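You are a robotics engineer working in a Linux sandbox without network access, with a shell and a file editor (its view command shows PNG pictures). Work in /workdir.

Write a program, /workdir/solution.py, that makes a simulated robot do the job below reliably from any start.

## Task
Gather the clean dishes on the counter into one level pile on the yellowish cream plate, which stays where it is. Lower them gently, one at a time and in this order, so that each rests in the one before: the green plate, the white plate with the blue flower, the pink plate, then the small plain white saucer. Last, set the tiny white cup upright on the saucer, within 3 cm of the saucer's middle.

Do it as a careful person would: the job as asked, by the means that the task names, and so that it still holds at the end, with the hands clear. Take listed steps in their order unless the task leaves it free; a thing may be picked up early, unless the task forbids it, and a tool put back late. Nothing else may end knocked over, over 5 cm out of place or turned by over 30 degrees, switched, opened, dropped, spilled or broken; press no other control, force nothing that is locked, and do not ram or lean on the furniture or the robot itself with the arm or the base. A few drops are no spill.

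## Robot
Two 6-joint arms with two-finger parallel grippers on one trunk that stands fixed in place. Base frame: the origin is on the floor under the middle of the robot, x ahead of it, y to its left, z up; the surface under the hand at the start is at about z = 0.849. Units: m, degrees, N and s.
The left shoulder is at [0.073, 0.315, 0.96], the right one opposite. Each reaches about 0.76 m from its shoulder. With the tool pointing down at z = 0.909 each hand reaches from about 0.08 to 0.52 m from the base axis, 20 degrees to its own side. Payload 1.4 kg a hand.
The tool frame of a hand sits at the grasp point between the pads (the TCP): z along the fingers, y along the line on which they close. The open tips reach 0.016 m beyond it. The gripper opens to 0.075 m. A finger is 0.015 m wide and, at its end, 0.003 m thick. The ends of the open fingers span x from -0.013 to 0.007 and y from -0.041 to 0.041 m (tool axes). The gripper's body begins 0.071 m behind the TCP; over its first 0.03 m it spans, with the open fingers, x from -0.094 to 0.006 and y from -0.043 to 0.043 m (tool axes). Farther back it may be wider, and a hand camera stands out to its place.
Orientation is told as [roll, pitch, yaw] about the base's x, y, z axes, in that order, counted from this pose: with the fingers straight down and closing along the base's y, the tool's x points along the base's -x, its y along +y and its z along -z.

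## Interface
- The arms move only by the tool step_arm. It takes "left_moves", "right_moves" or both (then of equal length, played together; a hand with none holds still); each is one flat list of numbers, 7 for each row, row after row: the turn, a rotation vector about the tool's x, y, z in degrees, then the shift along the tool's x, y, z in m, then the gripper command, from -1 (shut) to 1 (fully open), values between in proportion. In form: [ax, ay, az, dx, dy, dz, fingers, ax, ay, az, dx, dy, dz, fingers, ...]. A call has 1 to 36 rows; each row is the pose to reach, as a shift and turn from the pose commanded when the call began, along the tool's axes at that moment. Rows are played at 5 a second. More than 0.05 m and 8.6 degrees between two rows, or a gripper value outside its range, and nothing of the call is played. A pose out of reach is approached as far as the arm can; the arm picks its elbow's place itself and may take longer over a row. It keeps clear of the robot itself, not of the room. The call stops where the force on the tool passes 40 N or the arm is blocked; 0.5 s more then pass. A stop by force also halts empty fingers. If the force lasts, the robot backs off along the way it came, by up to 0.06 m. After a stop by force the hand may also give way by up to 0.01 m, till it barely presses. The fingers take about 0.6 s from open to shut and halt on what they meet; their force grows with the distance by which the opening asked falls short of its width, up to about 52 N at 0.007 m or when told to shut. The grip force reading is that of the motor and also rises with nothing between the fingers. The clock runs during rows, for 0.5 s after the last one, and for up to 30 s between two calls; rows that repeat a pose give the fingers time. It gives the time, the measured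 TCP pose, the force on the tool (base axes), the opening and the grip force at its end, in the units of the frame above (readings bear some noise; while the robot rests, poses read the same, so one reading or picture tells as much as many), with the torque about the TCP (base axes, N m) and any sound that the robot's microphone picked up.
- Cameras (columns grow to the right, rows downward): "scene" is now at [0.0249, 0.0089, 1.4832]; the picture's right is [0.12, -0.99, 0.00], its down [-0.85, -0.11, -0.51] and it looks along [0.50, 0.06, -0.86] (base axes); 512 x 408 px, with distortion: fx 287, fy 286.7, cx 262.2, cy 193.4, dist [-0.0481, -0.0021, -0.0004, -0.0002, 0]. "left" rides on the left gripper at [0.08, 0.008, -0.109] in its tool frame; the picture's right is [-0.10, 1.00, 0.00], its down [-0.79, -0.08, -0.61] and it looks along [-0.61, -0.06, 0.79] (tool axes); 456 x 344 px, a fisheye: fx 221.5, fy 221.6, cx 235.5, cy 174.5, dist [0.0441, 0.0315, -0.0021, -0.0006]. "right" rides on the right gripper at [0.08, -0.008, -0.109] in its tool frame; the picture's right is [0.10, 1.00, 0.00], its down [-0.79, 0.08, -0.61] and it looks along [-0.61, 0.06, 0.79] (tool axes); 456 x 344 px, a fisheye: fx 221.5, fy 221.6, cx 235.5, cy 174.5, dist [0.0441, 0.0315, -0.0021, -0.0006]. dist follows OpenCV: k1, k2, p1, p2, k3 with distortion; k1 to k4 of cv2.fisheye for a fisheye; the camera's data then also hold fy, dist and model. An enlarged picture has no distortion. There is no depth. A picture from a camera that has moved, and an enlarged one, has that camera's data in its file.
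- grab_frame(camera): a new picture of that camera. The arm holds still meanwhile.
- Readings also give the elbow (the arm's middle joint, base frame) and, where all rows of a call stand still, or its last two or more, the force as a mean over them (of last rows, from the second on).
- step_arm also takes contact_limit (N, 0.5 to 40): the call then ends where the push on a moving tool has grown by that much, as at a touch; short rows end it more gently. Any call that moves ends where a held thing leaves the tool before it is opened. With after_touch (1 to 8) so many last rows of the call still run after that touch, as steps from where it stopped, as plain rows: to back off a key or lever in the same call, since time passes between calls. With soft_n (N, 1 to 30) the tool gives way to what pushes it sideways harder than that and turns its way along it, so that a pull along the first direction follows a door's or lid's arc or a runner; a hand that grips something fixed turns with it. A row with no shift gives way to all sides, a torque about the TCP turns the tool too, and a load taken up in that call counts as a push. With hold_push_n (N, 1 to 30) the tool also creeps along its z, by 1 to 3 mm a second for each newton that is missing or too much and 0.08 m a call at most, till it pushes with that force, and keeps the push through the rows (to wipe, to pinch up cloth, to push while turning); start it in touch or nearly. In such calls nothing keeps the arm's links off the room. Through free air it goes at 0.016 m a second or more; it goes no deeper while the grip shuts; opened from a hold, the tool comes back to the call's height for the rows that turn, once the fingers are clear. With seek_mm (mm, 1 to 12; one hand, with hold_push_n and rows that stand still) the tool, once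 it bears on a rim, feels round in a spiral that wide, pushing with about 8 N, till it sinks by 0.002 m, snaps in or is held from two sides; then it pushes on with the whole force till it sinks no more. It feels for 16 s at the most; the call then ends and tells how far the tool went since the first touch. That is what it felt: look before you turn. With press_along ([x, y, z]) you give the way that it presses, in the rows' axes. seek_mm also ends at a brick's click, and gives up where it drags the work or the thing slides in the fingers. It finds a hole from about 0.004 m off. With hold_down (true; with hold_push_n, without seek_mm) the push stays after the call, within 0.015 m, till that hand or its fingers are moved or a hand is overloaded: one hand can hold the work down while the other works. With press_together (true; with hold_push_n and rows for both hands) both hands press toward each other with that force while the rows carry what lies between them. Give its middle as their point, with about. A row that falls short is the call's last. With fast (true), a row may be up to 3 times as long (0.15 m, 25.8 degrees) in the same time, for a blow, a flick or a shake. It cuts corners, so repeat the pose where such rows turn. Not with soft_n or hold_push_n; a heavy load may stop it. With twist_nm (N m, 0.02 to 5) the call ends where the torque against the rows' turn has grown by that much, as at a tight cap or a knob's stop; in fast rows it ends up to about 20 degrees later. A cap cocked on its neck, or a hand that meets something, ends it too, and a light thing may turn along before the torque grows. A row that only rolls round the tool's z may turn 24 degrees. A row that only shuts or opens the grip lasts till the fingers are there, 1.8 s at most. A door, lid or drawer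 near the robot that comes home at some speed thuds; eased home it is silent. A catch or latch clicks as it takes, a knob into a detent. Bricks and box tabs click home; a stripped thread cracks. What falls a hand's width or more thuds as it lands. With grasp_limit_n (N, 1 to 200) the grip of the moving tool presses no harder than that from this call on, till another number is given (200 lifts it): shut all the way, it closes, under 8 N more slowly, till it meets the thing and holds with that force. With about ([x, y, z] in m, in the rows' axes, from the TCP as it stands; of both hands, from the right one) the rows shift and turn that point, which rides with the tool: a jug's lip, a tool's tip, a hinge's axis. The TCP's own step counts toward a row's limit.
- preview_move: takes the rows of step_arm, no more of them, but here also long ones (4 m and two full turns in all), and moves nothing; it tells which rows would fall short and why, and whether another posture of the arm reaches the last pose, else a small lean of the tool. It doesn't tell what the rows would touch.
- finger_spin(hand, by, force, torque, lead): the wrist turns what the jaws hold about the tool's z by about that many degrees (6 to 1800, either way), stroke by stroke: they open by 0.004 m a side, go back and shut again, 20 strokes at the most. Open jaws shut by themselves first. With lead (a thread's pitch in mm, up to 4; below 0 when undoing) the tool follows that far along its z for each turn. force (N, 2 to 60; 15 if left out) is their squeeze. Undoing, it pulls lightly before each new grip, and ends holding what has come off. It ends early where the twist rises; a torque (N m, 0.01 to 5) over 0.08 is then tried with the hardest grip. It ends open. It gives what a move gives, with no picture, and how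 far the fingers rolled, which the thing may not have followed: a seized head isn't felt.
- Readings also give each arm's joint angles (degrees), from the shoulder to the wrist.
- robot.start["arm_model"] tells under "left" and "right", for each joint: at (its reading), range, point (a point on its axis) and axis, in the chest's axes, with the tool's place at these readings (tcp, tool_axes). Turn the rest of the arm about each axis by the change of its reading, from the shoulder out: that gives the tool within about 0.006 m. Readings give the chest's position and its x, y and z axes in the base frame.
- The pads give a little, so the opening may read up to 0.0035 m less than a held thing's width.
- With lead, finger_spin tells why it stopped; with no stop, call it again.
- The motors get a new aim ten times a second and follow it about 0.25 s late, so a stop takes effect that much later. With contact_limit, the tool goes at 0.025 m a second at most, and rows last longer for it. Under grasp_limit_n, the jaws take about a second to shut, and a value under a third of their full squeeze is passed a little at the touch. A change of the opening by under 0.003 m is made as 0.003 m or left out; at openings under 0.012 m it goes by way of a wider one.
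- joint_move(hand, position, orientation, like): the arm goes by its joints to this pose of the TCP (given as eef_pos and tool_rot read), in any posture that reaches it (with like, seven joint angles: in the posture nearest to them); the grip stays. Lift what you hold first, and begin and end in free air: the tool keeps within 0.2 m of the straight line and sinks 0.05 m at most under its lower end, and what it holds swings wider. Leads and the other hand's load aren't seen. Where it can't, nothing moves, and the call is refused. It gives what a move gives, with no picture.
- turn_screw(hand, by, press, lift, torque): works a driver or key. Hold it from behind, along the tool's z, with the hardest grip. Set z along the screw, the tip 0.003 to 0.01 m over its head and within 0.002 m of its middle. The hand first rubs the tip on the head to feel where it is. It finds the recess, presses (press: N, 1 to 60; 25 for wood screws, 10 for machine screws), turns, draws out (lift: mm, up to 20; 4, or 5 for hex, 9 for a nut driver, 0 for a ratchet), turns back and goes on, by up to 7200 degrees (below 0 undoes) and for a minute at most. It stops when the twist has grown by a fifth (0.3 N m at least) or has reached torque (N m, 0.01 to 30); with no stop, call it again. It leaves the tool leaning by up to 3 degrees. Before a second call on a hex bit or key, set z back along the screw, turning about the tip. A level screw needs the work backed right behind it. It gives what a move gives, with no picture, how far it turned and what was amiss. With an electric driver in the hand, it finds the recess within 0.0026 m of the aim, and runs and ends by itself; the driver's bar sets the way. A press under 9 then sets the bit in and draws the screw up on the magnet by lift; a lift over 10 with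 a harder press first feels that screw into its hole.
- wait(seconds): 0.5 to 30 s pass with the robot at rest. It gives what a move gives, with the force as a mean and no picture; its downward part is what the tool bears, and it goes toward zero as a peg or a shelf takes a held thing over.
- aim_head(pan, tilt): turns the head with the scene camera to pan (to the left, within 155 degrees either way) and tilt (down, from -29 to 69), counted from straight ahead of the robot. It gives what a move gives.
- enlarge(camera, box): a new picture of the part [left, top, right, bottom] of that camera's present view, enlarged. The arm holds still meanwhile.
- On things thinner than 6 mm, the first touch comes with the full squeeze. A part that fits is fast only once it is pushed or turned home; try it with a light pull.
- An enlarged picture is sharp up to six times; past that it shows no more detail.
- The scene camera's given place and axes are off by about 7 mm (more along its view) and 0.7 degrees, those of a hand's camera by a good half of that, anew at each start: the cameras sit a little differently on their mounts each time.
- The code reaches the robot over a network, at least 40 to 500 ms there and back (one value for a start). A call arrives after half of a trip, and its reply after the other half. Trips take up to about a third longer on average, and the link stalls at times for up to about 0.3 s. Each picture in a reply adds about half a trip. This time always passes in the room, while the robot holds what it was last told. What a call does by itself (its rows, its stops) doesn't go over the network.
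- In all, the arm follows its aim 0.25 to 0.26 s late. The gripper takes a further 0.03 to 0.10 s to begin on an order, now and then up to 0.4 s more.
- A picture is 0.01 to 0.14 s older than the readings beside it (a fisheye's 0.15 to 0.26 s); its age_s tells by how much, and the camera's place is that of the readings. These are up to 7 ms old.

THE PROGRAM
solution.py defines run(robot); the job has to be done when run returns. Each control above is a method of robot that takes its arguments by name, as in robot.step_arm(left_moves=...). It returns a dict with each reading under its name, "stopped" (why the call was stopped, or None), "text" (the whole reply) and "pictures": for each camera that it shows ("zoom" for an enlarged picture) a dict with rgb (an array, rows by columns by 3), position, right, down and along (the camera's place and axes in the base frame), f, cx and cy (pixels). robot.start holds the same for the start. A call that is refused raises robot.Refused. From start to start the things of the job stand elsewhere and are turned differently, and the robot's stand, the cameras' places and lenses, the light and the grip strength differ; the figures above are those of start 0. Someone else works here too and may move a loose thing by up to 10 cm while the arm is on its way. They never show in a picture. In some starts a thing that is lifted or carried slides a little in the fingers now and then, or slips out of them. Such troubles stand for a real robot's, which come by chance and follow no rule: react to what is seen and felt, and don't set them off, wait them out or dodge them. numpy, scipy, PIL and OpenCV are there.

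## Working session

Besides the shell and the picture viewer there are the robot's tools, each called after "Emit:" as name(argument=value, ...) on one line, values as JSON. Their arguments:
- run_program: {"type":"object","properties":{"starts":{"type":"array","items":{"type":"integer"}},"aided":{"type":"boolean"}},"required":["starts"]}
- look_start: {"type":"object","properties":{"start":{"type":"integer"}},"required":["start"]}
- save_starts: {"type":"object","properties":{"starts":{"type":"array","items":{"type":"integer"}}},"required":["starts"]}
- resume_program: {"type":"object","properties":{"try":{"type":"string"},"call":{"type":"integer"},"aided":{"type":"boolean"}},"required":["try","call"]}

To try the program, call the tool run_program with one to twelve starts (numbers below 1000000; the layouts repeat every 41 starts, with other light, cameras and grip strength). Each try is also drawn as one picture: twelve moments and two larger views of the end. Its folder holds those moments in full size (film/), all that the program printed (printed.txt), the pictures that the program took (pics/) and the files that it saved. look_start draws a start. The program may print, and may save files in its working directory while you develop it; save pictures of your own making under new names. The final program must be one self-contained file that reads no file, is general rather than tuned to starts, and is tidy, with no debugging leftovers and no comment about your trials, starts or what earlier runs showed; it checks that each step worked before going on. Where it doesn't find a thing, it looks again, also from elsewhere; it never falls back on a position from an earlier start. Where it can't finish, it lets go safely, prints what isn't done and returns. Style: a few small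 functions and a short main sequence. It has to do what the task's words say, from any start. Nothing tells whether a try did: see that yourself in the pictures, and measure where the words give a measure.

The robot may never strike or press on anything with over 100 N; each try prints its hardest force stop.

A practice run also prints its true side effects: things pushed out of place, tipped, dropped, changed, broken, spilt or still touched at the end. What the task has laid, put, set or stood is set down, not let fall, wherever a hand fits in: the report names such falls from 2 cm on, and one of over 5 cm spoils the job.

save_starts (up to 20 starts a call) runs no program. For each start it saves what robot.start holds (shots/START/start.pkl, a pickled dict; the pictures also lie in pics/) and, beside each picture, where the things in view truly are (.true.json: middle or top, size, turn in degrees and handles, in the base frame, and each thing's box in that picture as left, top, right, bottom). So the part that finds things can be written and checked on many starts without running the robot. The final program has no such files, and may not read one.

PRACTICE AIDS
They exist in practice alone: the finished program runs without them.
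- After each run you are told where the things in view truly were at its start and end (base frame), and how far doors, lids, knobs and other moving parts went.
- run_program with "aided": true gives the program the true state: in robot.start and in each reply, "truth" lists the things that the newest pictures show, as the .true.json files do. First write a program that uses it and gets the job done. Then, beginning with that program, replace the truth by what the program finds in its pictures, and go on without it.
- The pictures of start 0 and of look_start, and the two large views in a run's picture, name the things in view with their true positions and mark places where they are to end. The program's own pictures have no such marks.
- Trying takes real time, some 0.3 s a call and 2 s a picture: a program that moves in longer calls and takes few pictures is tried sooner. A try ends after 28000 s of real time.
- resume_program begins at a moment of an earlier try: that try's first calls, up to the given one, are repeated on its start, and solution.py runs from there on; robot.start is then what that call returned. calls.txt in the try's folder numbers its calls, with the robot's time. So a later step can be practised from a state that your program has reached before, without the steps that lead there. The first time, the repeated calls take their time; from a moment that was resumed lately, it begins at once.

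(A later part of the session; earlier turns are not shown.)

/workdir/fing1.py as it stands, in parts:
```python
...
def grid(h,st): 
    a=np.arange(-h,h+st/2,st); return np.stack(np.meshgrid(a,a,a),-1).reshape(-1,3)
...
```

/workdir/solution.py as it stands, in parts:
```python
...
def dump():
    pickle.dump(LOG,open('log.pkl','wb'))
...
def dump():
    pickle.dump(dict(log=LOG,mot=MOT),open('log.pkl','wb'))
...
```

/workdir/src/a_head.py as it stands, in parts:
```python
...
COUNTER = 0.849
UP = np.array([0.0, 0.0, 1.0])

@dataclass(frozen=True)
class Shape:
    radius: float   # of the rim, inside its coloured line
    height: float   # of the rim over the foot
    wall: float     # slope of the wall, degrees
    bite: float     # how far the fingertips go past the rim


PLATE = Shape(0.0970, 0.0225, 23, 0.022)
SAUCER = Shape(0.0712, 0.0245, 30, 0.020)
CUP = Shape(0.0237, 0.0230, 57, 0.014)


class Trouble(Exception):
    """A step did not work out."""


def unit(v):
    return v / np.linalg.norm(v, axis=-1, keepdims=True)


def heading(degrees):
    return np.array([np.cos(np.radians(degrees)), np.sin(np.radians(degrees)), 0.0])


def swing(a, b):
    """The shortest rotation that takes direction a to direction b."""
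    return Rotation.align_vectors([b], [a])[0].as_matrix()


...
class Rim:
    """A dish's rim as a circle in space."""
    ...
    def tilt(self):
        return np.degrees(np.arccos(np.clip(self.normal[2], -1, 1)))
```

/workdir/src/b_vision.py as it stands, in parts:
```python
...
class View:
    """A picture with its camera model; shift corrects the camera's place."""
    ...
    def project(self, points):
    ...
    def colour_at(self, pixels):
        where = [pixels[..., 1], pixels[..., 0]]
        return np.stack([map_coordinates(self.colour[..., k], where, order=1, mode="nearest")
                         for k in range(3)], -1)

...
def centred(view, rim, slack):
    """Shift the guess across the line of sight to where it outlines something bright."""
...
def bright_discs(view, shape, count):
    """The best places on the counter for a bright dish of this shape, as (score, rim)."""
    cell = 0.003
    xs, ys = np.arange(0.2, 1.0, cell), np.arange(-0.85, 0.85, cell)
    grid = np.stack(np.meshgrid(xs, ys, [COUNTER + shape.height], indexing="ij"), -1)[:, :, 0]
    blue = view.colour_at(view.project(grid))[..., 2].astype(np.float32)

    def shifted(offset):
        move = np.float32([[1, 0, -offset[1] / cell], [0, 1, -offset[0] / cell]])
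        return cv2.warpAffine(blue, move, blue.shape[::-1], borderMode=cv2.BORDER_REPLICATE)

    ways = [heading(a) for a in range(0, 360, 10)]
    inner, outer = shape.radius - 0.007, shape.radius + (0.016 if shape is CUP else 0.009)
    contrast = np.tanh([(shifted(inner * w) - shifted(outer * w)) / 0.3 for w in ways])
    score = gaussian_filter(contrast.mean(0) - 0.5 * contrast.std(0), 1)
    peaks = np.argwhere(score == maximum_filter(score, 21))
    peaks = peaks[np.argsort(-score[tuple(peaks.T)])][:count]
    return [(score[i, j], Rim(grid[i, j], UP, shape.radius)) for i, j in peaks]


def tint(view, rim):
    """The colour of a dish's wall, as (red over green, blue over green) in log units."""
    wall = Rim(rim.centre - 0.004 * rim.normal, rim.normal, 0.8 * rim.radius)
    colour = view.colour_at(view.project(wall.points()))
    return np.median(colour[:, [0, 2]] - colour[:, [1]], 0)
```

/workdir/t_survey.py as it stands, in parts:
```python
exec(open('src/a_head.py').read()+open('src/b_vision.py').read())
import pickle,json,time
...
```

```bash
cd /workdir; python3 - <<'E'
s=open('src/b_vision.py').read()
s=s.replace('''    xs, ys = np.arange(0.2, 1.0, cell), np.arange(-0.85, 0.85, cell)''','''    xs, ys = np.arange(0.15, 1.05, cell), np.arange(-0.85, 0.85, cell)''')
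s=s.replace('''    inner, outer = shape.radius - 0.007, shape.radius + (0.016 if shape is CUP else 0.009)
    contrast = np.tanh([(shifted(inner * w) - shifted(outer * w)) / 0.3 for w in ways])
    score = gaussian_filter(contrast.mean(0) - 0.5 * contrast.std(0), 1)
''','''    inner, outer = shape.radius - 0.007, shape.radius + (0.016 if shape is CUP else 0.009)
    contrast = np.tanh([(shifted(inner * w) - shifted(outer * w)) / 0.3 for w in ways]).clip(0)
    score = gaussian_filter(contrast.mean(0) - 0.3 * contrast.std(0), 1)
    score *= (np.abs(grid[..., 0] - 0.62) < 0.33) & (np.abs(grid[..., 1]) < 0.72)
''')
s+='''
FINGER_OUTLINE = np.array([[0.006, 0.050, -0.023], [0.0055, 0.0455, -0.0105], [0.0055, 0.040, 0.016],
                           [0.005, 0.0375, 0.015], [-0.0047, 0.0375, 0.0153], [-0.017, 0.0375, 0.002]])


def camera_shift(shots):
    """How far a hand camera sits off its nominal place, from (view, TCP, axes) of open fingers."""
    edge = np.concatenate([np.linspace(a, b, n, endpoint=False) for a, b, n in
                           zip(FINGER_OUTLINE, FINGER_OUTLINE[1:], (4, 8, 1, 3, 7))] + [FINGER_OUTLINE[-1:]])
    edges = np.stack([edge, edge * [1, -1, 1]])
    middles = (edges[:, 1:] + edges[:, :-1]) / 2

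    def contrast(shifts, view, tcp, axes):
        normals = unit(np.diff(view.project(tcp + edges @ axes.T), axis=1)[..., ::-1] * [1, -1])
        pixels = view.project(tcp + (middles - shifts[:, None, None]) @ axes.T)
        change = np.linalg.norm(view.colour_at(pixels + normals) - view.colour_at(pixels - normals), axis=-1)
        return np.sqrt(change.clip(0, 1)).mean((1, 2))

    best = np.zeros(3)
    for steps in (np.linspace(-0.012, 0.012, 25), np.linspace(-0.0015, 0.0015, 11)):
        shifts = best + np.stack(np.meshgrid(steps, steps, steps), -1).reshape(-1, 3)
        best = shifts[sum(contrast(shifts, *shot) for shot in shots).argmax()]
    return best


class Camera:
    """One of the robot's cameras; a hand camera is corrected by its arm's calibration."""

    def __init__(self, robot, name, shift=lambda: 0.0):
        self.robot, self.name, self.shift = robot, name, shift
        self.view = None

    def look(self):
        self.view = View(self.robot.grab_frame(camera=self.name)["pictures"][self.name], self.shift())
        return self.view

    def close_up(self, rim, margin):
        """A view of the rim and its surroundings, enlarged if they are small in the last picture."""
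        pixels = self.view.project(Rim(rim.centre, rim.normal, rim.radius + margin).points())
        low, high = np.maximum(pixels.min(0), 0), np.minimum(pixels.max(0), self.view.size - 1)
        if max(high - low) > 200 or min(high - low) < 8:
            return self.view
        reply = self.robot.enlarge(camera=self.name, box=[int(v) for v in (*low, *high)])
        return View(reply["pictures"]["zoom"], self.shift())

    def measure(self, guess, slack):
        """The rim that lies within slack of the guess, or None."""
        rim, seen = fit_rim(self.close_up(guess, 2 * slack), guess, slack)
        return rim if seen > 0.45 and np.linalg.norm(rim.centre - guess.centre) < 3 * slack + 0.02 else None

'''
open('src/b_vision.py','w').write(s)
s=open('src/a_head.py').read()
a=s.index('@dataclass(frozen=True)'); b=s.index('class Trouble')
s=s[:a]+'''@dataclass(frozen=True)
class Shape:
    radius: float   # of the rim, inside its coloured line
    height: float   # of the rim over the foot
    wall: float     # slope of the wall, degrees
    bite: float     # how far the fingertips go down the wall
    opening: float  # of the fingers on the way in
    pitches: tuple  # of the fingers under the horizontal when picking, best first
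    lean: float     # of the dish away from the hand when it is let go, degrees
    seat: float     # height of its rim over the rim below at that moment


PLATE = Shape(0.0970, 0.0225, 23, 0.022, 0.030, (27,), 6, 0.013)
SAUCER = Shape(0.0712, 0.0245, 30, 0.020, 0.030, (33, 29, 25), 5, 0.011)
CUP = Shape(0.0237, 0.0230, 57, 0.014, 0.022, (55, 48, 42, 36, 31, 27, 24, 21), 0, 0.005)


'''+s[b:]
open('src/a_head.py','w').write(s)
E
cat > src/c_arm.py <<'E'

# ---------------------------------------------------------------- moving

SIDES = {"left": 1, "right": -1}
TOOL_DOWN = np.diag([-1.0, 1.0, -1.0])
JOINT_RANGE = np.array([[-148, 173], [-88, 118], [2, 175], [-88, 88], [2, 178], [-118, 118]])
UPPER_ARM, FOREARM, FOREARM_KINK, WRIST = 0.264, 0.2522, 13.76, 0.0738
WRIST_TO_TCP = np.array([0.044, 0.0, 0.1664])


@dataclass
class Pose:
    tcp: np.ndarray
    axes: np.ndarray

    def plus(self, shift):
        return Pose(self.tcp + shift, self.axes)

    def toward(self, other, share):
        turn = Rotation.from_matrix(other.axes @ self.axes.T).as_rotvec()
        return Pose(self.tcp + share * (other.tcp - self.tcp), Rotation.from_rotvec(share * turn).as_matrix() @ self.axes)


def tool_axes(way, pitch, side):
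    """Fingers toward a heading, pitched down; the camera left (1), below (0) or right (-1)."""
    return Rotation.from_euler("ZYZ", [way, 90 + pitch, 90 * side], degrees=True).as_matrix()


def shoulder(hand):
    return np.array([0.06, 0.3 * SIDES[hand], 0.96])


def solve_arm(hand, pose):
    """The joint angles for a pose and the places of elbow and wrist, or None if out of reach."""
    wrist = pose.tcp - pose.axes @ WRIST_TO_TCP - shoulder(hand)
    pan = np.degrees(np.arctan2(wrist[1], wrist[0]))
    out = heading(pan)
    lean, bend, roll = Rotation.from_matrix(np.array([out, np.cross(UP, out), UP]) @ pose.axes).as_euler("YXZ")
    reach, rise = wrist @ out - 0.02 - WRIST * np.sin(lean), wrist[2] - WRIST * np.cos(lean)
    cosine = (reach ** 2 + rise ** 2 - UPPER_ARM ** 2 - FOREARM ** 2) / (2 * UPPER_ARM * FOREARM)
    if abs(cosine) > 1:
        return None
    fold = np.arccos(cosine)
    lift = np.arctan2(reach, rise) - np.arctan2(FOREARM * np.sin(fold), UPPER_ARM + FOREARM * cosine)
    links = np.array([(0.02 + UPPER_ARM * np.sin(lift)) * out + UPPER_ARM * np.cos(lift) * UP,
                      (0.02 + reach) * out + rise * UP, wrist]) + shoulder(hand)
    lift, fold, lean, bend, roll = np.degrees([lift, fold, lean, bend, roll])
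    mirror, elbow = -SIDES[hand], fold + FOREARM_KINK
    return np.array([mirror * pan, lift, elbow, lean - lift - elbow, 90 + mirror * bend, mirror * roll]), links


class Arm:
    def __init__(self, robot, hand):
        self.robot, self.hand = robot, hand
        self.opening, self.mount = 0.075, np.zeros(3)
        self.camera = Camera(robot, hand, lambda: self.pose.axes @ self.mount)
        self.read(robot.start)

    def read(self, reply):
        turn = Rotation.from_euler("xyz", reply[self.hand + "_tool_rot"], degrees=True)
        self.pose = Pose(np.array(reply[self.hand + "_eef_pos"]), turn.as_matrix() @ TOOL_DOWN)
        self.width = reply[self.hand + "_grip_width"]
        if reply["stopped"]:
            raise Trouble(reply["stopped"])

    def move(self, goal, stride=0.02, rest=1):
        """Go straight by the difference between the goal and the pose that is read."""
        shift = self.pose.axes.T @ (goal.tcp - self.pose.tcp)
        turn = Rotation.from_matrix(self.pose.axes.T @ goal.axes).as_rotvec(degrees=True)
        count = int(min(max(np.linalg.norm(shift) / stride, np.linalg.norm(turn) / 5) + 1, 36 - rest))
        shares = np.minimum(np.arange(1, count + rest + 1) / count, 1)
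        rows = [float(v) for s in shares for v in (*s * turn, *s * shift, self.opening / 0.0375 - 1)]
        self.read(self.robot.step_arm(**{self.hand + "_moves": rows}))

    def settle(self, goal, stride=0.02, tries=3):
        """Move, then make up for what the soft joints lag behind."""
        self.move(goal, stride)
        for _ in range(tries - 1):
            if np.linalg.norm(goal.tcp - self.pose.tcp) > 0.0015:
                self.move(goal, stride)

    def fingers(self, opening):
        self.opening = opening
        self.move(self.pose, rest=3)

    def jump(self, goal):
        """Go through free air by the joints."""
        angles = np.insert(solve_arm(self.hand, goal)[0], 2, 0)
        turn = Rotation.from_matrix(goal.axes @ TOOL_DOWN).as_euler("xyz", degrees=True)
        self.read(self.robot.joint_move(hand=self.hand, position=goal.tcp.tolist(),
                                        orientation=turn.tolist(), like=angles.tolist()))

    def drawn_in(self, point, side, height=0.12):
        """A folded pose over the counter's front, facing the point."""
        x, y, _ = point - shoulder(self.hand)
        way = np.degrees(np.arctan2(y, x))
        return Pose(shoulder(self.hand) + 0.32 * heading(way) + height * UP, tool_axes(way, 5, side))

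    def park(self):
        """Fold away to the side, out of the scene camera's sight."""
        self.jump(self.drawn_in(shoulder(self.hand) + heading(50 * SIDES[self.hand]), 0, 0.07))

    def wake(self):
        """Leave the start pose and calibrate the hand camera on the open fingers."""
        shots = [(View(self.robot.start["pictures"][self.hand]), self.pose.tcp, self.pose.axes)]
        self.move(self.pose.plus(0.09 * UP))
        self.park()
        self.mount = camera_shift(shots + [(self.camera.look(), self.pose.tcp, self.pose.axes)])

E
cat > src/d_plan.py <<'E'

# ---------------------------------------------------------------- planning

@dataclass
class Dish:
    name: str
    shape: Shape
    rim: Rim
    tint: np.ndarray


@dataclass
class Pinch:
    """How a hand takes a rim: the fingers' heading and pitch, and the camera's side."""
    way: float
    pitch: float
    side: int

    def frame(self, rim):
        """Unit vectors inward, along the fingers and toward the upper finger, and the tool's axes."""
        level = swing(UP, rim.normal)
        axes = level @ tool_axes(self.way, self.pitch, self.side)
        return level @ heading(self.way), axes[:, 2], self.side * axes[:, 1], axes

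    def wall_point(self, rim, shape):
        """Where the lower fingertip meets the dish's underside."""
        inward, wall = self.frame(rim)[0], np.radians(shape.wall)
        return (rim.centre + (shape.bite * np.cos(wall) - rim.radius - 0.002) * inward
                - (shape.bite * np.sin(wall) + 0.003) * rim.normal)

    def around(self, rim, shape):
        """The open fingers astride the rim, the lower one just clear of what the dish stands on."""
        _, along, upper, axes = self.frame(rim)
        wall = self.wall_point(rim, shape)
        room = shape.height + (wall - rim.centre) @ rim.normal - 0.0065
        gap = np.clip(room / (upper @ rim.normal), 0.002, shape.opening / 2 - 0.003)
        return Pose(wall + (shape.opening / 2 - gap) * upper - 0.016 * along, axes)

    def before(self, rim, shape):
        """From here the fingers glide onto the rim."""
        inward, along, _, _ = self.frame(rim)
        glide = along if shape is CUP else unit(inward - 0.12 * rim.normal)
        return self.around(rim, shape).plus(-(shape.bite + 0.022) * glide)

    def lookout(self, rim, shape):
        """From here the hand camera sees the whole dish."""
        return self.around(rim, shape).plus(0.055 * UP - (0.035 + 0.35 * rim.radius) * heading(self.way))

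    def holding(self, rim, shape):
        """The shut fingers on the rim; the dish's wall then lies along them."""
        held = Pinch(self.way, shape.wall, self.side)
        _, along, upper, axes = held.frame(rim)
        return Pose(held.wall_point(rim, shape) + 0.0015 * upper - 0.016 * along, axes)


def seat(shape, below, way):
    """Where a dish's rim is when the fingers let go of it over the rim below."""
    return Rim(below.centre + shape.seat * UP, unit(UP + np.tan(np.radians(shape.lean)) * heading(way)), shape.radius)


def hand_points():
    """Points on the half-open hand's outside, in the tool frame."""
    sections = [(0.016, -0.005, 0.006, 0.018), (-0.02, -0.035, 0.006, 0.028), (-0.055, -0.07, 0.006, 0.044),
                (-0.075, -0.094, 0.006, 0.048), (-0.1, -0.094, 0.006, 0.045), (-0.14, -0.08, -0.01, 0.033),
                (-0.18, -0.09, 0.0, 0.045), (-0.11, 0.03, 0.1, 0.022)]
    return np.array([(x, y, z) for z, x0, x1, half in sections for x in np.linspace(x0, x1, 4) for y in (-half, half)])


HAND = hand_points()


def ease(hand, poses, obstacles):
    """From 1 (ample) down to below 0: room in the joints and to the obstacle rims in these poses."""
    worst = 1.0
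    for pose in poses:
        solved = solve_arm(hand, pose)
        if solved is None:
            return -9.0
        angles = solved[0]
        room = min(*(angles - JOINT_RANGE[:, 0]), *(JOINT_RANGE[:, 1] - angles), 0.7 * (angles[2] - FOREARM_KINK))
        worst = min(worst, (room - 3) / 12)
        points = pose.tcp + HAND @ pose.axes.T
        for rim in obstacles:
            beside = np.linalg.norm((points - rim.centre)[:, :2], axis=1) - rim.radius
            worst = min(worst, (np.maximum(beside, 1.5 * (points[:, 2] - rim.centre[2])).min() - 0.008) / 0.025)
    return worst


def hidden(hand, pose, rim, eye):
    """The share of a rim that the arm hides from the eye."""
    elbow, wrist, last = solve_arm(hand, pose)[1]
    balls = np.concatenate([np.linspace(elbow, wrist, 6), np.linspace(last, pose.tcp - 0.07 * pose.axes[:, 2], 4)]) - eye
    sights = unit(rim.points(24) - eye)
    return np.mean(np.linalg.norm(np.cross(sights[:, None], balls), axis=-1).min(1) < 0.055)


def twist(hand, pose):
    return abs(solve_arm(hand, pose)[0][4] - 90) / 90


def plan(dish, pile, others, eye):
    """The hand and its pinches at the dish and at the pile that leave the most room."""
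    shape, options = dish.shape, []
    for hand in SIDES:
        for side in (1, -1):
            takes, puts = [], []
            for way in range(-120, 121, 5):
                for pitch in shape.pitches:
                    take = Pinch(way, pitch, side)
                    grip = take.around(dish.rim, shape)
                    room = ease(hand, [grip, take.before(dish.rim, shape), take.lookout(dish.rim, shape),
                                       take.lookout(dish.rim, shape).plus(0.06 * UP), grip.plus(0.06 * UP)], others + [pile])
                    if room > 0:
                        takes.append((room - 0.3 * twist(hand, grip) - 0.025 * (shape.pitches[0] - pitch), take))
                put, goal = Pinch(way, shape.wall, side), seat(shape, pile, way)
                grip = put.holding(goal, shape)
                room = ease(hand, [grip, grip.plus(0.05 * UP), grip.plus(0.01 * UP - 0.05 * heading(way)),
                                   grip.plus(0.08 * UP - 0.05 * heading(way))], others)
                if room > 0:
                    puts.append((room - 0.3 * twist(hand, grip) - (shape is not CUP) * hidden(hand, grip, goal, eye), put))
            options += [(a + b - abs(take.way - put.way) / 600, hand, take, put) for a, take in takes for b, put in puts]
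    for _, hand, take, put in sorted(options, key=lambda option: -option[0]):
        start, end = take.around(dish.rim, shape), put.holding(seat(shape, pile, put.way), shape)
        start = Pose(np.r_[start.tcp[:2], end.tcp[2]], start.axes)
        if ease(hand, [start.toward(end, share).plus(0.03 * UP) for share in np.linspace(0, 1, 7)], []) > 0.2:
            return hand, take, put
    raise Trouble("no hand reaches it")

E
cat > src/e_main.py <<'E'

# ---------------------------------------------------------------- the job

def on_counter(scene, rim, shape):
    """A rim as the scene camera sees it, slid along the line of sight to its known height."""
    sight = rim.centre - scene.view.position
    return Rim(rim.centre + sight * (COUNTER + shape.height - rim.centre[2]) / sight[2], UP, rim.radius)


def search(scene, shape, count):
    """Dishes of this shape in the scene camera's last picture."""
    found = []
    for score, guess in bright_discs(scene.view, shape, count + 3):
        if len(found) < count and score > 0.35:
            rim = scene.measure(guess, 0.008)
            if rim is not None and rim.tilt() < 20:
                found.append(Dish("", shape, rim, tint(scene.view, rim)))
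    return found


def survey(scene):
    scene.look()
    plates = sorted(search(scene, PLATE, 4), key=lambda plate: plate.tint[0])
    small = search(scene, SAUCER, 1) + search(scene, CUP, 1)
    if len(plates) + len(small) < 6:
        raise Trouble("not all dishes are in sight")
    cream, white = sorted(plates[1:3], key=lambda plate: plate.tint[1])
    dishes = [cream, plates[0], white, plates[3], *small]
    for dish, name in zip(dishes, ("cream plate", "green plate", "white plate", "pink plate", "saucer", "cup")):
        dish.name, dish.rim = name, on_counter(scene, dish.rim, dish.shape)
    return dishes


def pick(arm, dish, take):
    shape = dish.shape
    lookout = take.lookout(dish.rim, shape)
    arm.jump(arm.drawn_in(lookout.tcp, take.side))
    arm.jump(lookout.plus(0.06 * UP))
    arm.opening = 0.06
    arm.move(lookout)
    rim = arm.camera.measure(centred(arm.camera.look(), dish.rim, 0.04), 0.01)
    if rim is None:
        raise Trouble("it is not where it was")
    arm.fingers(shape.opening)
    arm.settle(take.before(rim, shape), 0.01)
    arm.camera.look()
    near = arm.camera.measure(rim, 0.005)
    if near is None:
        raise Trouble("it is not where it was")
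    rim = Rim(near.centre, unit(rim.normal + near.normal), rim.radius)
    arm.settle(take.before(rim, shape), 0.01)
    arm.settle(take.around(rim, shape), 0.006, 2)
    arm.fingers(0)
    if arm.width < 0.001:
        raise Trouble("the fingers missed it")
    return rim


def carried(rim, start, end):
    """Where a held rim goes when the hand goes from start to end."""
    turn = end.axes @ start.axes.T
    return Rim(end.tcp + turn @ (rim.centre - start.tcp), turn @ rim.normal, rim.radius)


def bringing(pose, held, goal):
    """The hand's pose that brings a held rim to the goal."""
    turn = swing(held.normal, goal.normal)
    return Pose(goal.centre + turn @ (pose.tcp - held.centre), turn @ pose.axes)


def raised(rim, height):
    return Rim(rim.centre + height * UP, rim.normal, rim.radius)


def carry(arm, dish, pile, put):
    hover = put.holding(raised(seat(dish.shape, pile, put.way), 0.03), dish.shape)
    arm.settle(arm.pose.plus((hover.tcp[2] - arm.pose.tcp[2]) * UP), 0.008, 2)
    arm.settle(hover)


def lower(arm, scene, dish, seen, pile, put):
    shape = dish.shape
    held = raised(seat(shape, pile, put.way), 0.03)
    goal = seat(shape, seen, put.way)
    held = Rim(held.centre + seen.centre - pile.centre, held.normal, held.radius)
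    for height, slack in ((0.025, 0.02), (0.008, 0.008), (0, 0.006)):
        rim = scene.measure(held, slack)
        if rim is None:
            raise Trouble("lost sight")
        start = arm.pose
        arm.settle(bringing(start, rim, raised(goal, height)), 0.005, 2)
        held = carried(rim, start, arm.pose)
    scene.measure(held, 0.006)


def lower_cup(arm, dish, pile, put):
    shape = dish.shape
    goal = seat(shape, pile, put.way)
    held = carried(goal, put.holding(goal, shape), arm.pose)
    for height, slack in ((0.02, 0.012), (0, 0.006)):
        arm.camera.look()
        held, pile = arm.camera.measure(held, 0.006), arm.camera.measure(pile, slack)
        if held is None or pile is None:
            raise Trouble("lost sight")
        start = arm.pose
        goal = Rim(pile.centre + (shape.seat + height) * pile.normal, pile.normal, shape.radius)
        arm.settle(bringing(start, held, goal), 0.005, 2)
        held = carried(held, start, arm.pose)


def let_go(arm, dish, put):
    arm.fingers(0.02)
    back = -arm.pose.axes[:, 2] if dish.shape is CUP else unit(0.25 * UP - heading(put.way))
    arm.move(arm.pose.plus(0.045 * back), 0.005)
    arm.move(arm.pose.plus(0.07 * UP))
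    arm.jump(arm.drawn_in(arm.pose.tcp, put.side))
    arm.fingers(0.075)
    arm.park()


def run(robot):
    arms = {hand: Arm(robot, hand) for hand in SIDES}
    for arm in arms.values():
        arm.wake()
    scene = Camera(robot, "scene")
    dishes = survey(scene)
    seen = first = scene.measure(dishes[0].rim, 0.008)
    for k in range(1, 6):
        dish = dishes[k]
        pile = Rim(dishes[0].rim.centre + seen.centre - first.centre, UP, seen.radius)
        hand, take, put = plan(dish, pile, [d.rim for d in dishes[k + 1:]], scene.view.position)
        arm = arms[hand]
        pick(arm, dish, take)
        carry(arm, dish, pile, put)
        if dish.shape is CUP:
            lower_cup(arm, dish, pile, put)
        else:
            lower(arm, scene, dish, seen, pile, put)
        let_go(arm, dish, put)
        scene.look()
        seen = scene.measure(Rim(seen.centre + 0.005 * UP, UP, dish.shape.radius), 0.015)
E
cat > src/z_debug.py <<'E'


# ======== DEBUG
import pickle, traceback
np.set_printoptions(precision=4, suppress=True, linewidth=200)
LOG = []
STATE = {'truth': None, 'robot': None, 'n': 0, 't': 0}
def _tell(near, rad=0.07):
    T = [t for t in (STATE['truth'] or []) if 'size' in t and np.hypot(*(np.array(t['centre'][:2]) - near[:2])) < rad]
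    return ' | '.join('%s %.0f %.0f %.0f t%d' % (t['name'][:3], *(np.array(t['centre']) * 1000), t['tilt']) for t in sorted(T, key=lambda t: -t['centre'][2]))
class Spy:
    def __init__(s, robot): s.r = robot; s.start = robot.start; s.Refused = robot.Refused
    def __getattr__(s, name):
        def call(**kw):
            r = getattr(s.r, name)(**kw); STATE['n'] += 1
            if r.get('pictures'): STATE['truth'] = r.get('truth')
            STATE['t'] = r.get('time', STATE['t'])
            if r.get('stopped'): print('   STOPPED', r['stopped'])
            extra = [l for l in r['text'].split('\n') if not l.startswith(('time', 'left', 'right', 'chest', 'head', 'taken')) and 'times;' not in l]
            if extra: print('   TEXT', extra)
            return r
        return call
_fit = fit_rim
def fit_rim(view, rim, *a, **k):
    out, seen = _fit(view, rim, *a, **k)
    LOG.append(dict(pic=view.data, pos=view.position, guess=(rim.centre, rim.normal, rim.radius), out=(out.centre, out.normal, out.radius), seen=seen, args=a, truth=STATE['truth'], step=STATE.get('step')))
    print('   #%d fit r%.0f %s at %s n %s d %s seen %.2f   T: %s' % (len(LOG) - 1, rim.radius * 1000, 'S' if view.position[2] > 1.3 else 'H', (out.centre * 1000).round(1), np.degrees(out.normal[:2]).round(1), ((out.centre - rim.centre) * 1000).round(1), seen, _tell(out.centre)))
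    return out, seen
def _wrap(name):
    f = globals().get(name)
    if f is None: return
    def g(*a, **k):
        STATE['step'] = name
        print('%s %s  [call %d, t %.0f]' % (name, ' '.join(x.name for x in a if isinstance(x, Dish)), STATE['n'], STATE['t']))
        r = f(*a, **k)
        if name == 'plan': print('   ', r)
        return r
    globals()[name] = g
for _n in ('survey', 'plan', 'pick', 'carry', 'lower', 'lower_cup', 'let_go', 'recover', 'locate', 'nudge', 'tidy'): _wrap(_n)
_settle = Arm.settle
def _s(self, goal, *a, **k):
    _settle(self, goal, *a, **k)
    print('      %s at %s err %s pitch %.1f w %.4f' % (self.hand, (self.pose.tcp * 1000).round(1), ((self.pose.tcp - goal.tcp) * 1000).round(1), -np.degrees(np.arcsin(self.pose.axes[2, 2])), self.width))
Arm.settle = _s
_fing = Arm.fingers
def _f(self, opening):
    if PEEK and opening < 0.025 and opening != 0.022: _peek(self, 'before fingers')
    _fing(self, opening)
    print('      fingers %.3f -> %.4f at %s' % (opening, self.width, (self.pose.tcp * 1000).round(1)))
    if PEEK and opening < 0.025 and opening != 0.022: _peek(self, 'after fingers')
Arm.fingers = _f
def _peek(arm, tag):
    p = arm.robot.grab_frame(camera=arm.hand)['pictures'][arm.hand]
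    LOG.append(dict(pic=p, pos=p['position'] + arm.pose.axes @ arm.mount, step=tag, truth=STATE['truth']))
    print('   #%d peek %s T: %s' % (len(LOG) - 1, tag, _tell(arm.pose.tcp, 0.14)))
_cs = camera_shift
def camera_shift(shots):
    r = _cs(shots); print('mount', (r * 1000).round(1), [(_cs([s]) * 1000).round(1) for s in shots]); return r
_run = run
def run(robot):
    global PEEK
    PEEK = 'truth' in robot.start
    try: _run(Spy(robot))
    except Exception: traceback.print_exc(file=__import__('sys').stdout)
    finally:
        for e in LOG: e['pic'] = dict(e['pic']); e['pic']['png'] = cv2.imencode('.png', e['pic'].pop('rgb'))[1]
        pickle.dump(LOG, open('log.pkl', 'wb'))
E
cat > build.sh <<'E'
#!/bin/bash
cd /workdir
if [ "$1" = final ]; then cat src/[a-e]_*.py > solution.py; else cat src/[a-e]_*.py src/z_debug.py > solution.py; fi
python3 -m py_compile solution.py
E
chmod +x build.sh; ./build.sh
cat > t_plan.py <<'E'
import glob
exec(''.join(open(f).read() for f in sorted(glob.glob('src/[a-e]_*.py'))))
import json,time,sys
for s in eval(sys.argv[1]):
    try: T=json.load(open(f'shots/{s}/pics/000_scene.true.json'))['things'][:6]
    except: continue
    sh=[PLATE]*4+[SAUCER,CUP]
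    D=[Dish('',sh[i],Rim(np.r_[T[i]['centre'][:2],COUNTER+sh[i].height],UP,sh[i].radius),0) for i in (1,0,2,3,4,5)]
    out=[];t0=time.time()
    for k in range(1,6):
        pile=Rim(D[0].rim.centre+.005*(k-1)*UP,UP,D[k-1].shape.radius)
        try:
            h,a,b=plan(D[k],pile,[d.rim for d in D[k+1:]],np.array([.025,0,1.48]))[:3]
            g=a.around(D[k].rim,D[k].shape); goal=seat(D[k].shape,pile,b.way); g2=b.holding(goal,D[k].shape)
            out.append('%s%+d %4d/%d>%4d e%.1f,%.1f h%.2f'%(h[0],a.side,a.way,a.pitch,b.way,ease(h,[g],[d.rim for d in D[k+1:]]+[pile]),ease(h,[g2],[]),hidden(h,g2,goal,np.array([.025,0,1.48]))))
        except Trouble as e: out.append('XXXX')
    print('%2d'%s,' | '.join(out),'%.0fs'%(time.time()-t0))
E
python3 t_plan.py "range(41)"
```

```text
 0 l-1   15/27> -40 e1.0,1.0 h0.00 | r-1   25/27>  55 e1.0,1.0 h0.12 | l-1  -50/27> -40 e1.0,1.0 h0.00 | l-1    0/33> -50 e1.0,1.0 h0.00 | l+1  -20/55> -20 e1.0,1.0 h0.58 4s
 2 l-1   10/27> -35 e1.0,1.0 h0.04 | l-1  -30/27> -35 e1.0,1.0 h0.04 | l-1  -50/27> -45 e1.0,1.0 h0.00 | l-1   15/33> -50 e1.0,1.0 h0.00 | l+1  -25/21> -20 e1.0,1.0 h0.62 3s
 3 l-1  -10/27> -45 e1.0,1.0 h0.00 | r+1   20/27>  45 e1.0,1.0 h0.08 | l-1  -50/27> -45 e1.0,1.0 h0.00 | l-1   10/33> -55 e1.0,1.0 h0.00 | l-1  -45/55> -20 e1.0,1.0 h0.71 4s
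 4 r-1   60/27>  55 e1.0,1.0 h0.12 | r-1    5/27>  60 e1.0,1.0 h0.08 | l-1  -55/27> -45 e1.0,1.0 h0.00 | l-1    5/33> -55 e1.0,1.0 h0.00 | l-1  -10/36> -15 e1.0,1.0 h0.79 4s
 5 l-1   -5/27> -40 e1.0,1.0 h0.08 | l+1  -45/27> -20 e1.0,1.0 h0.12 | r+1    0/27>  35 e1.0,1.0 h0.12 | l+1  -15/33> -35 e1.0,1.0 h0.17 | r+1   20/48>  35 e1.0,1.0 h1.00 5s
 6 r-1   65/27>  50 e1.0,1.0 h0.12 | r+1   20/27>  40 e1.0,1.0 h0.12 | r+1    0/27>  45 e1.0,1.0 h0.12 | l-1    0/33> -20 e1.0,1.0 h0.17 | r-1   20/42>  50 e1.0,1.0 h1.00 4s
 7 l-1  -10/27> -50 e1.0,1.0 h0.00 | r-1   -5/27>  60 e1.0,1.0 h0.08 | r+1    0/27>  45 e1.0,1.0 h0.08 | l-1    0/33> -55 e1.0,1.0 h0.00 | r-1   30/48>  55 e1.0,1.0 h1.00 4s
 8 l-1   -5/27> -50 e1.0,1.0 h0.00 | r+1   35/27>  45 e1.0,1.0 h0.12 | l-1  -50/27> -50 e1.0,1.0 h0.00 | l-1  -20/33> -55 e1.0,1.0 h0.00 | r+1   15/21>  40 e1.0,1.0 h1.00 4s
10 l-1   20/27> -35 e1.0,1.0 h0.00 | r-1   40/27>  65 e1.0,1.0 h0.12 | l-1  -50/27> -35 e1.0,1.0 h0.00 | l-1    5/33> -40 e1.0,1.0 h0.00 | l+1  -15/31> -10 e1.0,1.0 h0.62 4s
11 l-1    5/27> -55 e1.0,1.0 h0.00 | l+1  -60/27> -15 e1.0,1.0 h0.08 | r+1    0/27>  45 e1.0,1.0 h0.08 | l-1  -10/33> -65 e1.0,1.0 h0.00 | r+1   10/55>  40 e1.0,1.0 h1.00 4s
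12 l-1    0/27> -60 e1.0,1.0 h0.00 | l+1  -45/27> -15 e1.0,1.0 h0.08 | r+1    0/27>  45 e1.0,1.0 h0.08 | l-1  -10/33> -65 e1.0,1.0 h0.00 | r+1   20/42>  40 e1.0,1.0 h0.88 4s
13 l-1    0/27> -45 e1.0,1.0 h0.00 | r-1   10/27>  60 e1.0,1.0 h0.08 | l-1  -55/27> -45 e1.0,1.0 h0.00 | l-1   10/33> -55 e1.0,1.0 h0.00 | r-1   25/27>  55 e1.0,1.0 h1.00 4s
14 l-1   -5/27> -45 e1.0,1.0 h0.00 | r-1    5/27>  60 e1.0,1.0 h0.08 | l-1  -55/27> -45 e1.0,1.0 h0.00 | l-1    0/33> -55 e1.0,1.0 h0.00 | l-1  -15/27> -15 e1.0,1.0 h0.79 4s
15 r+1   50/27>  45 e1.0,1.0 h0.08 | r-1   -5/27>  45 e1.0,1.0 h0.08 | r+1    0/27>  45 e1.0,1.0 h0.08 | l-1  -10/33> -35 e1.0,1.0 h0.17 | r+1   15/31>  35 e1.0,1.0 h1.00 4s
16 l-1   10/27> -45 e1.0,1.0 h0.00 | l-1  -40/27> -50 e1.0,1.0 h0.00 | l-1  -55/27> -50 e1.0,1.0 h0.00 | l-1  -15/33> -20 e1.0,1.0 h0.17 | l-1  -10/24> -10 e1.0,1.0 h1.00 5s
17 l-1   15/27> -55 e1.0,1.0 h0.00 | r+1   25/27>  40 e1.0,1.0 h0.12 | r+1    5/27>  40 e1.0,1.0 h0.12 | l-1  -15/33> -65 e1.0,1.0 h0.00 | r-1   30/24>  45 e1.0,1.0 h1.00 4s
18 r-1   60/27>  40 e1.0,1.0 h0.12 | l-1  -35/27> -55 e1.0,1.0 h0.00 | r-1   -5/27>  55 e1.0,1.0 h0.08 | l-1   -5/33> -20 e1.0,1.0 h0.21 | l+1  -35/48> -30 e1.0,1.0 h0.62 4s
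19 l-1  -10/27> -45 e1.0,1.0 h0.00 | r+1   50/27>  50 e1.0,1.0 h0.12 | l-1  -50/27> -45 e1.0,1.0 h0.00 | l-1    5/33> -55 e1.0,1.0 h0.00 | l-1  -10/27> -10 e1.0,1.0 h0.88 4s
20 l-1   15/27> -35 e1.0,1.0 h0.04 | r-1   35/27>  50 e1.0,1.0 h0.12 | l-1  -50/27> -45 e1.0,1.0 h0.00 | l-1   15/33> -50 e1.0,1.0 h0.00 | l-1   -5/42>  -5 e1.0,1.0 h1.00 4s
21 l-1    0/27> -35 e1.0,1.0 h0.04 | r-1   35/27>  50 e1.0,1.0 h0.12 | l-1  -50/27> -45 e1.0,1.0 h0.00 | l-1   -5/33> -55 e1.0,1.0 h0.00 | l+1  -20/55> -20 e1.0,1.0 h0.67 4s
22 r-1   55/27>  20 e1.0,1.0 h0.12 | l+1  -50/27> -30 e1.0,1.0 h0.08 | r+1  -10/27>  50 e1.0,1.0 h0.04 | l+1  -20/33> -45 e1.0,1.0 h0.17 | r+1   10/48>  30 e1.0,1.0 h0.79 4s
23 r-1   50/27>  60 e1.0,1.0 h0.08 | r+1   45/27>  45 e1.0,1.0 h0.08 | l-1  -50/27> -50 e1.0,1.0 h0.00 | l-1    5/33> -55 e1.0,1.0 h0.00 | l-1  -20/55> -20 e1.0,1.0 h0.67 4s
24 l-1   15/27> -50 e1.0,1.0 h0.00 | r-1   15/27>  50 e1.0,1.0 h0.12 | l-1  -60/27> -50 e1.0,1.0 h0.00 | l-1    5/33> -55 e1.0,1.0 h0.00 | l-1  -15/48> -15 e1.0,1.0 h0.83 4s
25 r-1   55/27>  45 e1.0,1.0 h0.12 | r+1   60/27>  60 e1.0,1.0 h0.08 | l-1  -50/27> -45 e1.0,1.0 h0.00 | l-1   10/33> -55 e1.0,1.0 h0.00 | l-1  -25/55> -15 e1.0,1.0 h0.75 4s
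26 r-1   60/27>  45 e1.0,1.0 h0.12 | r-1   25/27>  45 e1.0,1.0 h0.12 | l-1  -55/27> -55 e1.0,1.0 h0.00 | l+1    0/33> -25 e1.0,1.0 h0.21 | l-1  -35/31> -15 e0.8,1.0 h1.00 4s
27 l+1   10/27>  -5 e1.0,1.0 h0.12 | l-1  -40/27> -45 e1.0,1.0 h0.04 | r+1    0/27>  35 e1.0,1.0 h0.12 | l-1  -35/33> -60 e1.0,1.0 h0.00 | r+1   15/21>  40 e1.0,1.0 h1.00 4s
28 r-1   55/27>  30 e1.0,1.0 h0.08 | l+1  -50/27> -20 e1.0,1.0 h0.12 | l-1  -60/27> -60 e1.0,1.0 h0.00 | l-1  -10/33> -45 e1.0,1.0 h0.12 | r+1   15/55>  40 e1.0,1.0 h0.83 4s
29 r-1   60/27>  20 e1.0,1.0 h0.12 | l+1  -50/27> -45 e1.0,1.0 h0.12 | r+1  -20/27>  50 e1.0,1.0 h0.04 | l+1  -20/33> -40 e1.0,1.0 h0.17 | r+1    5/42>  25 e1.0,1.0 h0.96 4s
30 l-1    0/27> -30 e1.0,1.0 h0.12 | r+1   30/27>  35 e1.0,1.0 h0.12 | l-1  -50/27> -55 e1.0,1.0 h0.00 | l-1    0/33> -15 e1.0,1.0 h0.21 | r-1   30/48>  45 e1.0,1.0 h1.00 4s
31 l-1    5/27> -50 e1.0,1.0 h0.00 | r-1   10/27>  60 e1.0,1.0 h0.08 | l-1  -50/27> -45 e1.0,1.0 h0.00 | l-1   10/33> -55 e1.0,1.0 h0.00 | l-1  -10/42> -15 e1.0,1.0 h0.71 4s
32 l-1    0/27> -20 e1.0,1.0 h0.12 | l-1  -40/27> -45 e1.0,1.0 h0.04 | l-1  -50/27> -55 e1.0,1.0 h0.00 | l-1   10/33> -10 e1.0,1.0 h0.21 | l+1  -25/55> -25 e1.0,1.0 h0.67 4s
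33 l-1    0/27> -50 e1.0,1.0 h0.04 | r+1   35/27>  45 e1.0,1.0 h0.08 | r+1   -5/27>  40 e1.0,1.0 h0.12 | l-1  -25/33> -65 e1.0,1.0 h0.00 | r+1   15/31>  40 e1.0,1.0 h1.00 4s
34 l-1   30/27> -35 e1.0,1.0 h0.00 | r-1   30/27>  65 e1.0,1.0 h0.12 | l-1  -45/27> -40 e1.0,1.0 h0.00 | l-1    0/33> -40 e1.0,1.0 h0.00 | l+1  -15/42>  -5 e1.0,1.0 h0.71 4s
35 l-1    5/27> -25 e1.0,1.0 h0.08 | r-1   30/27>  50 e1.0,1.0 h0.12 | l-1  -50/27> -50 e1.0,1.0 h0.00 | l-1    0/33> -10 e1.0,1.0 h0.21 | l-1  -50/42> -10 e1.0,1.0 h0.92 4s
36 r-1   55/27>  55 e1.0,1.0 h0.08 | r-1    0/27>  55 e1.0,1.0 h0.08 | r+1    0/27>  45 e1.0,1.0 h0.08 | l-1  -20/33> -60 e1.0,1.0 h0.00 | l-1  -25/55> -25 e1.0,1.0 h0.67 5s
38 r-1   50/27>  60 e1.0,1.0 h0.08 | r-1   10/27>  45 e1.0,1.0 h0.08 | l-1  -50/27> -45 e1.0,1.0 h0.00 | l-1  -25/33> -55 e1.0,1.0 h0.00 | l-1  -20/42> -20 e1.0,1.0 h0.71 4s
39 l-1   15/27> -50 e1.0,1.0 h0.00 | r+1   40/27>  40 e1.0,1.0 h0.12 | l-1  -50/27> -50 e1.0,1.0 h0.00 | l-1    5/33> -55 e1.0,1.0 h0.00 | r-1   30/48>  50 e1.0,1.0 h1.00 4s
```

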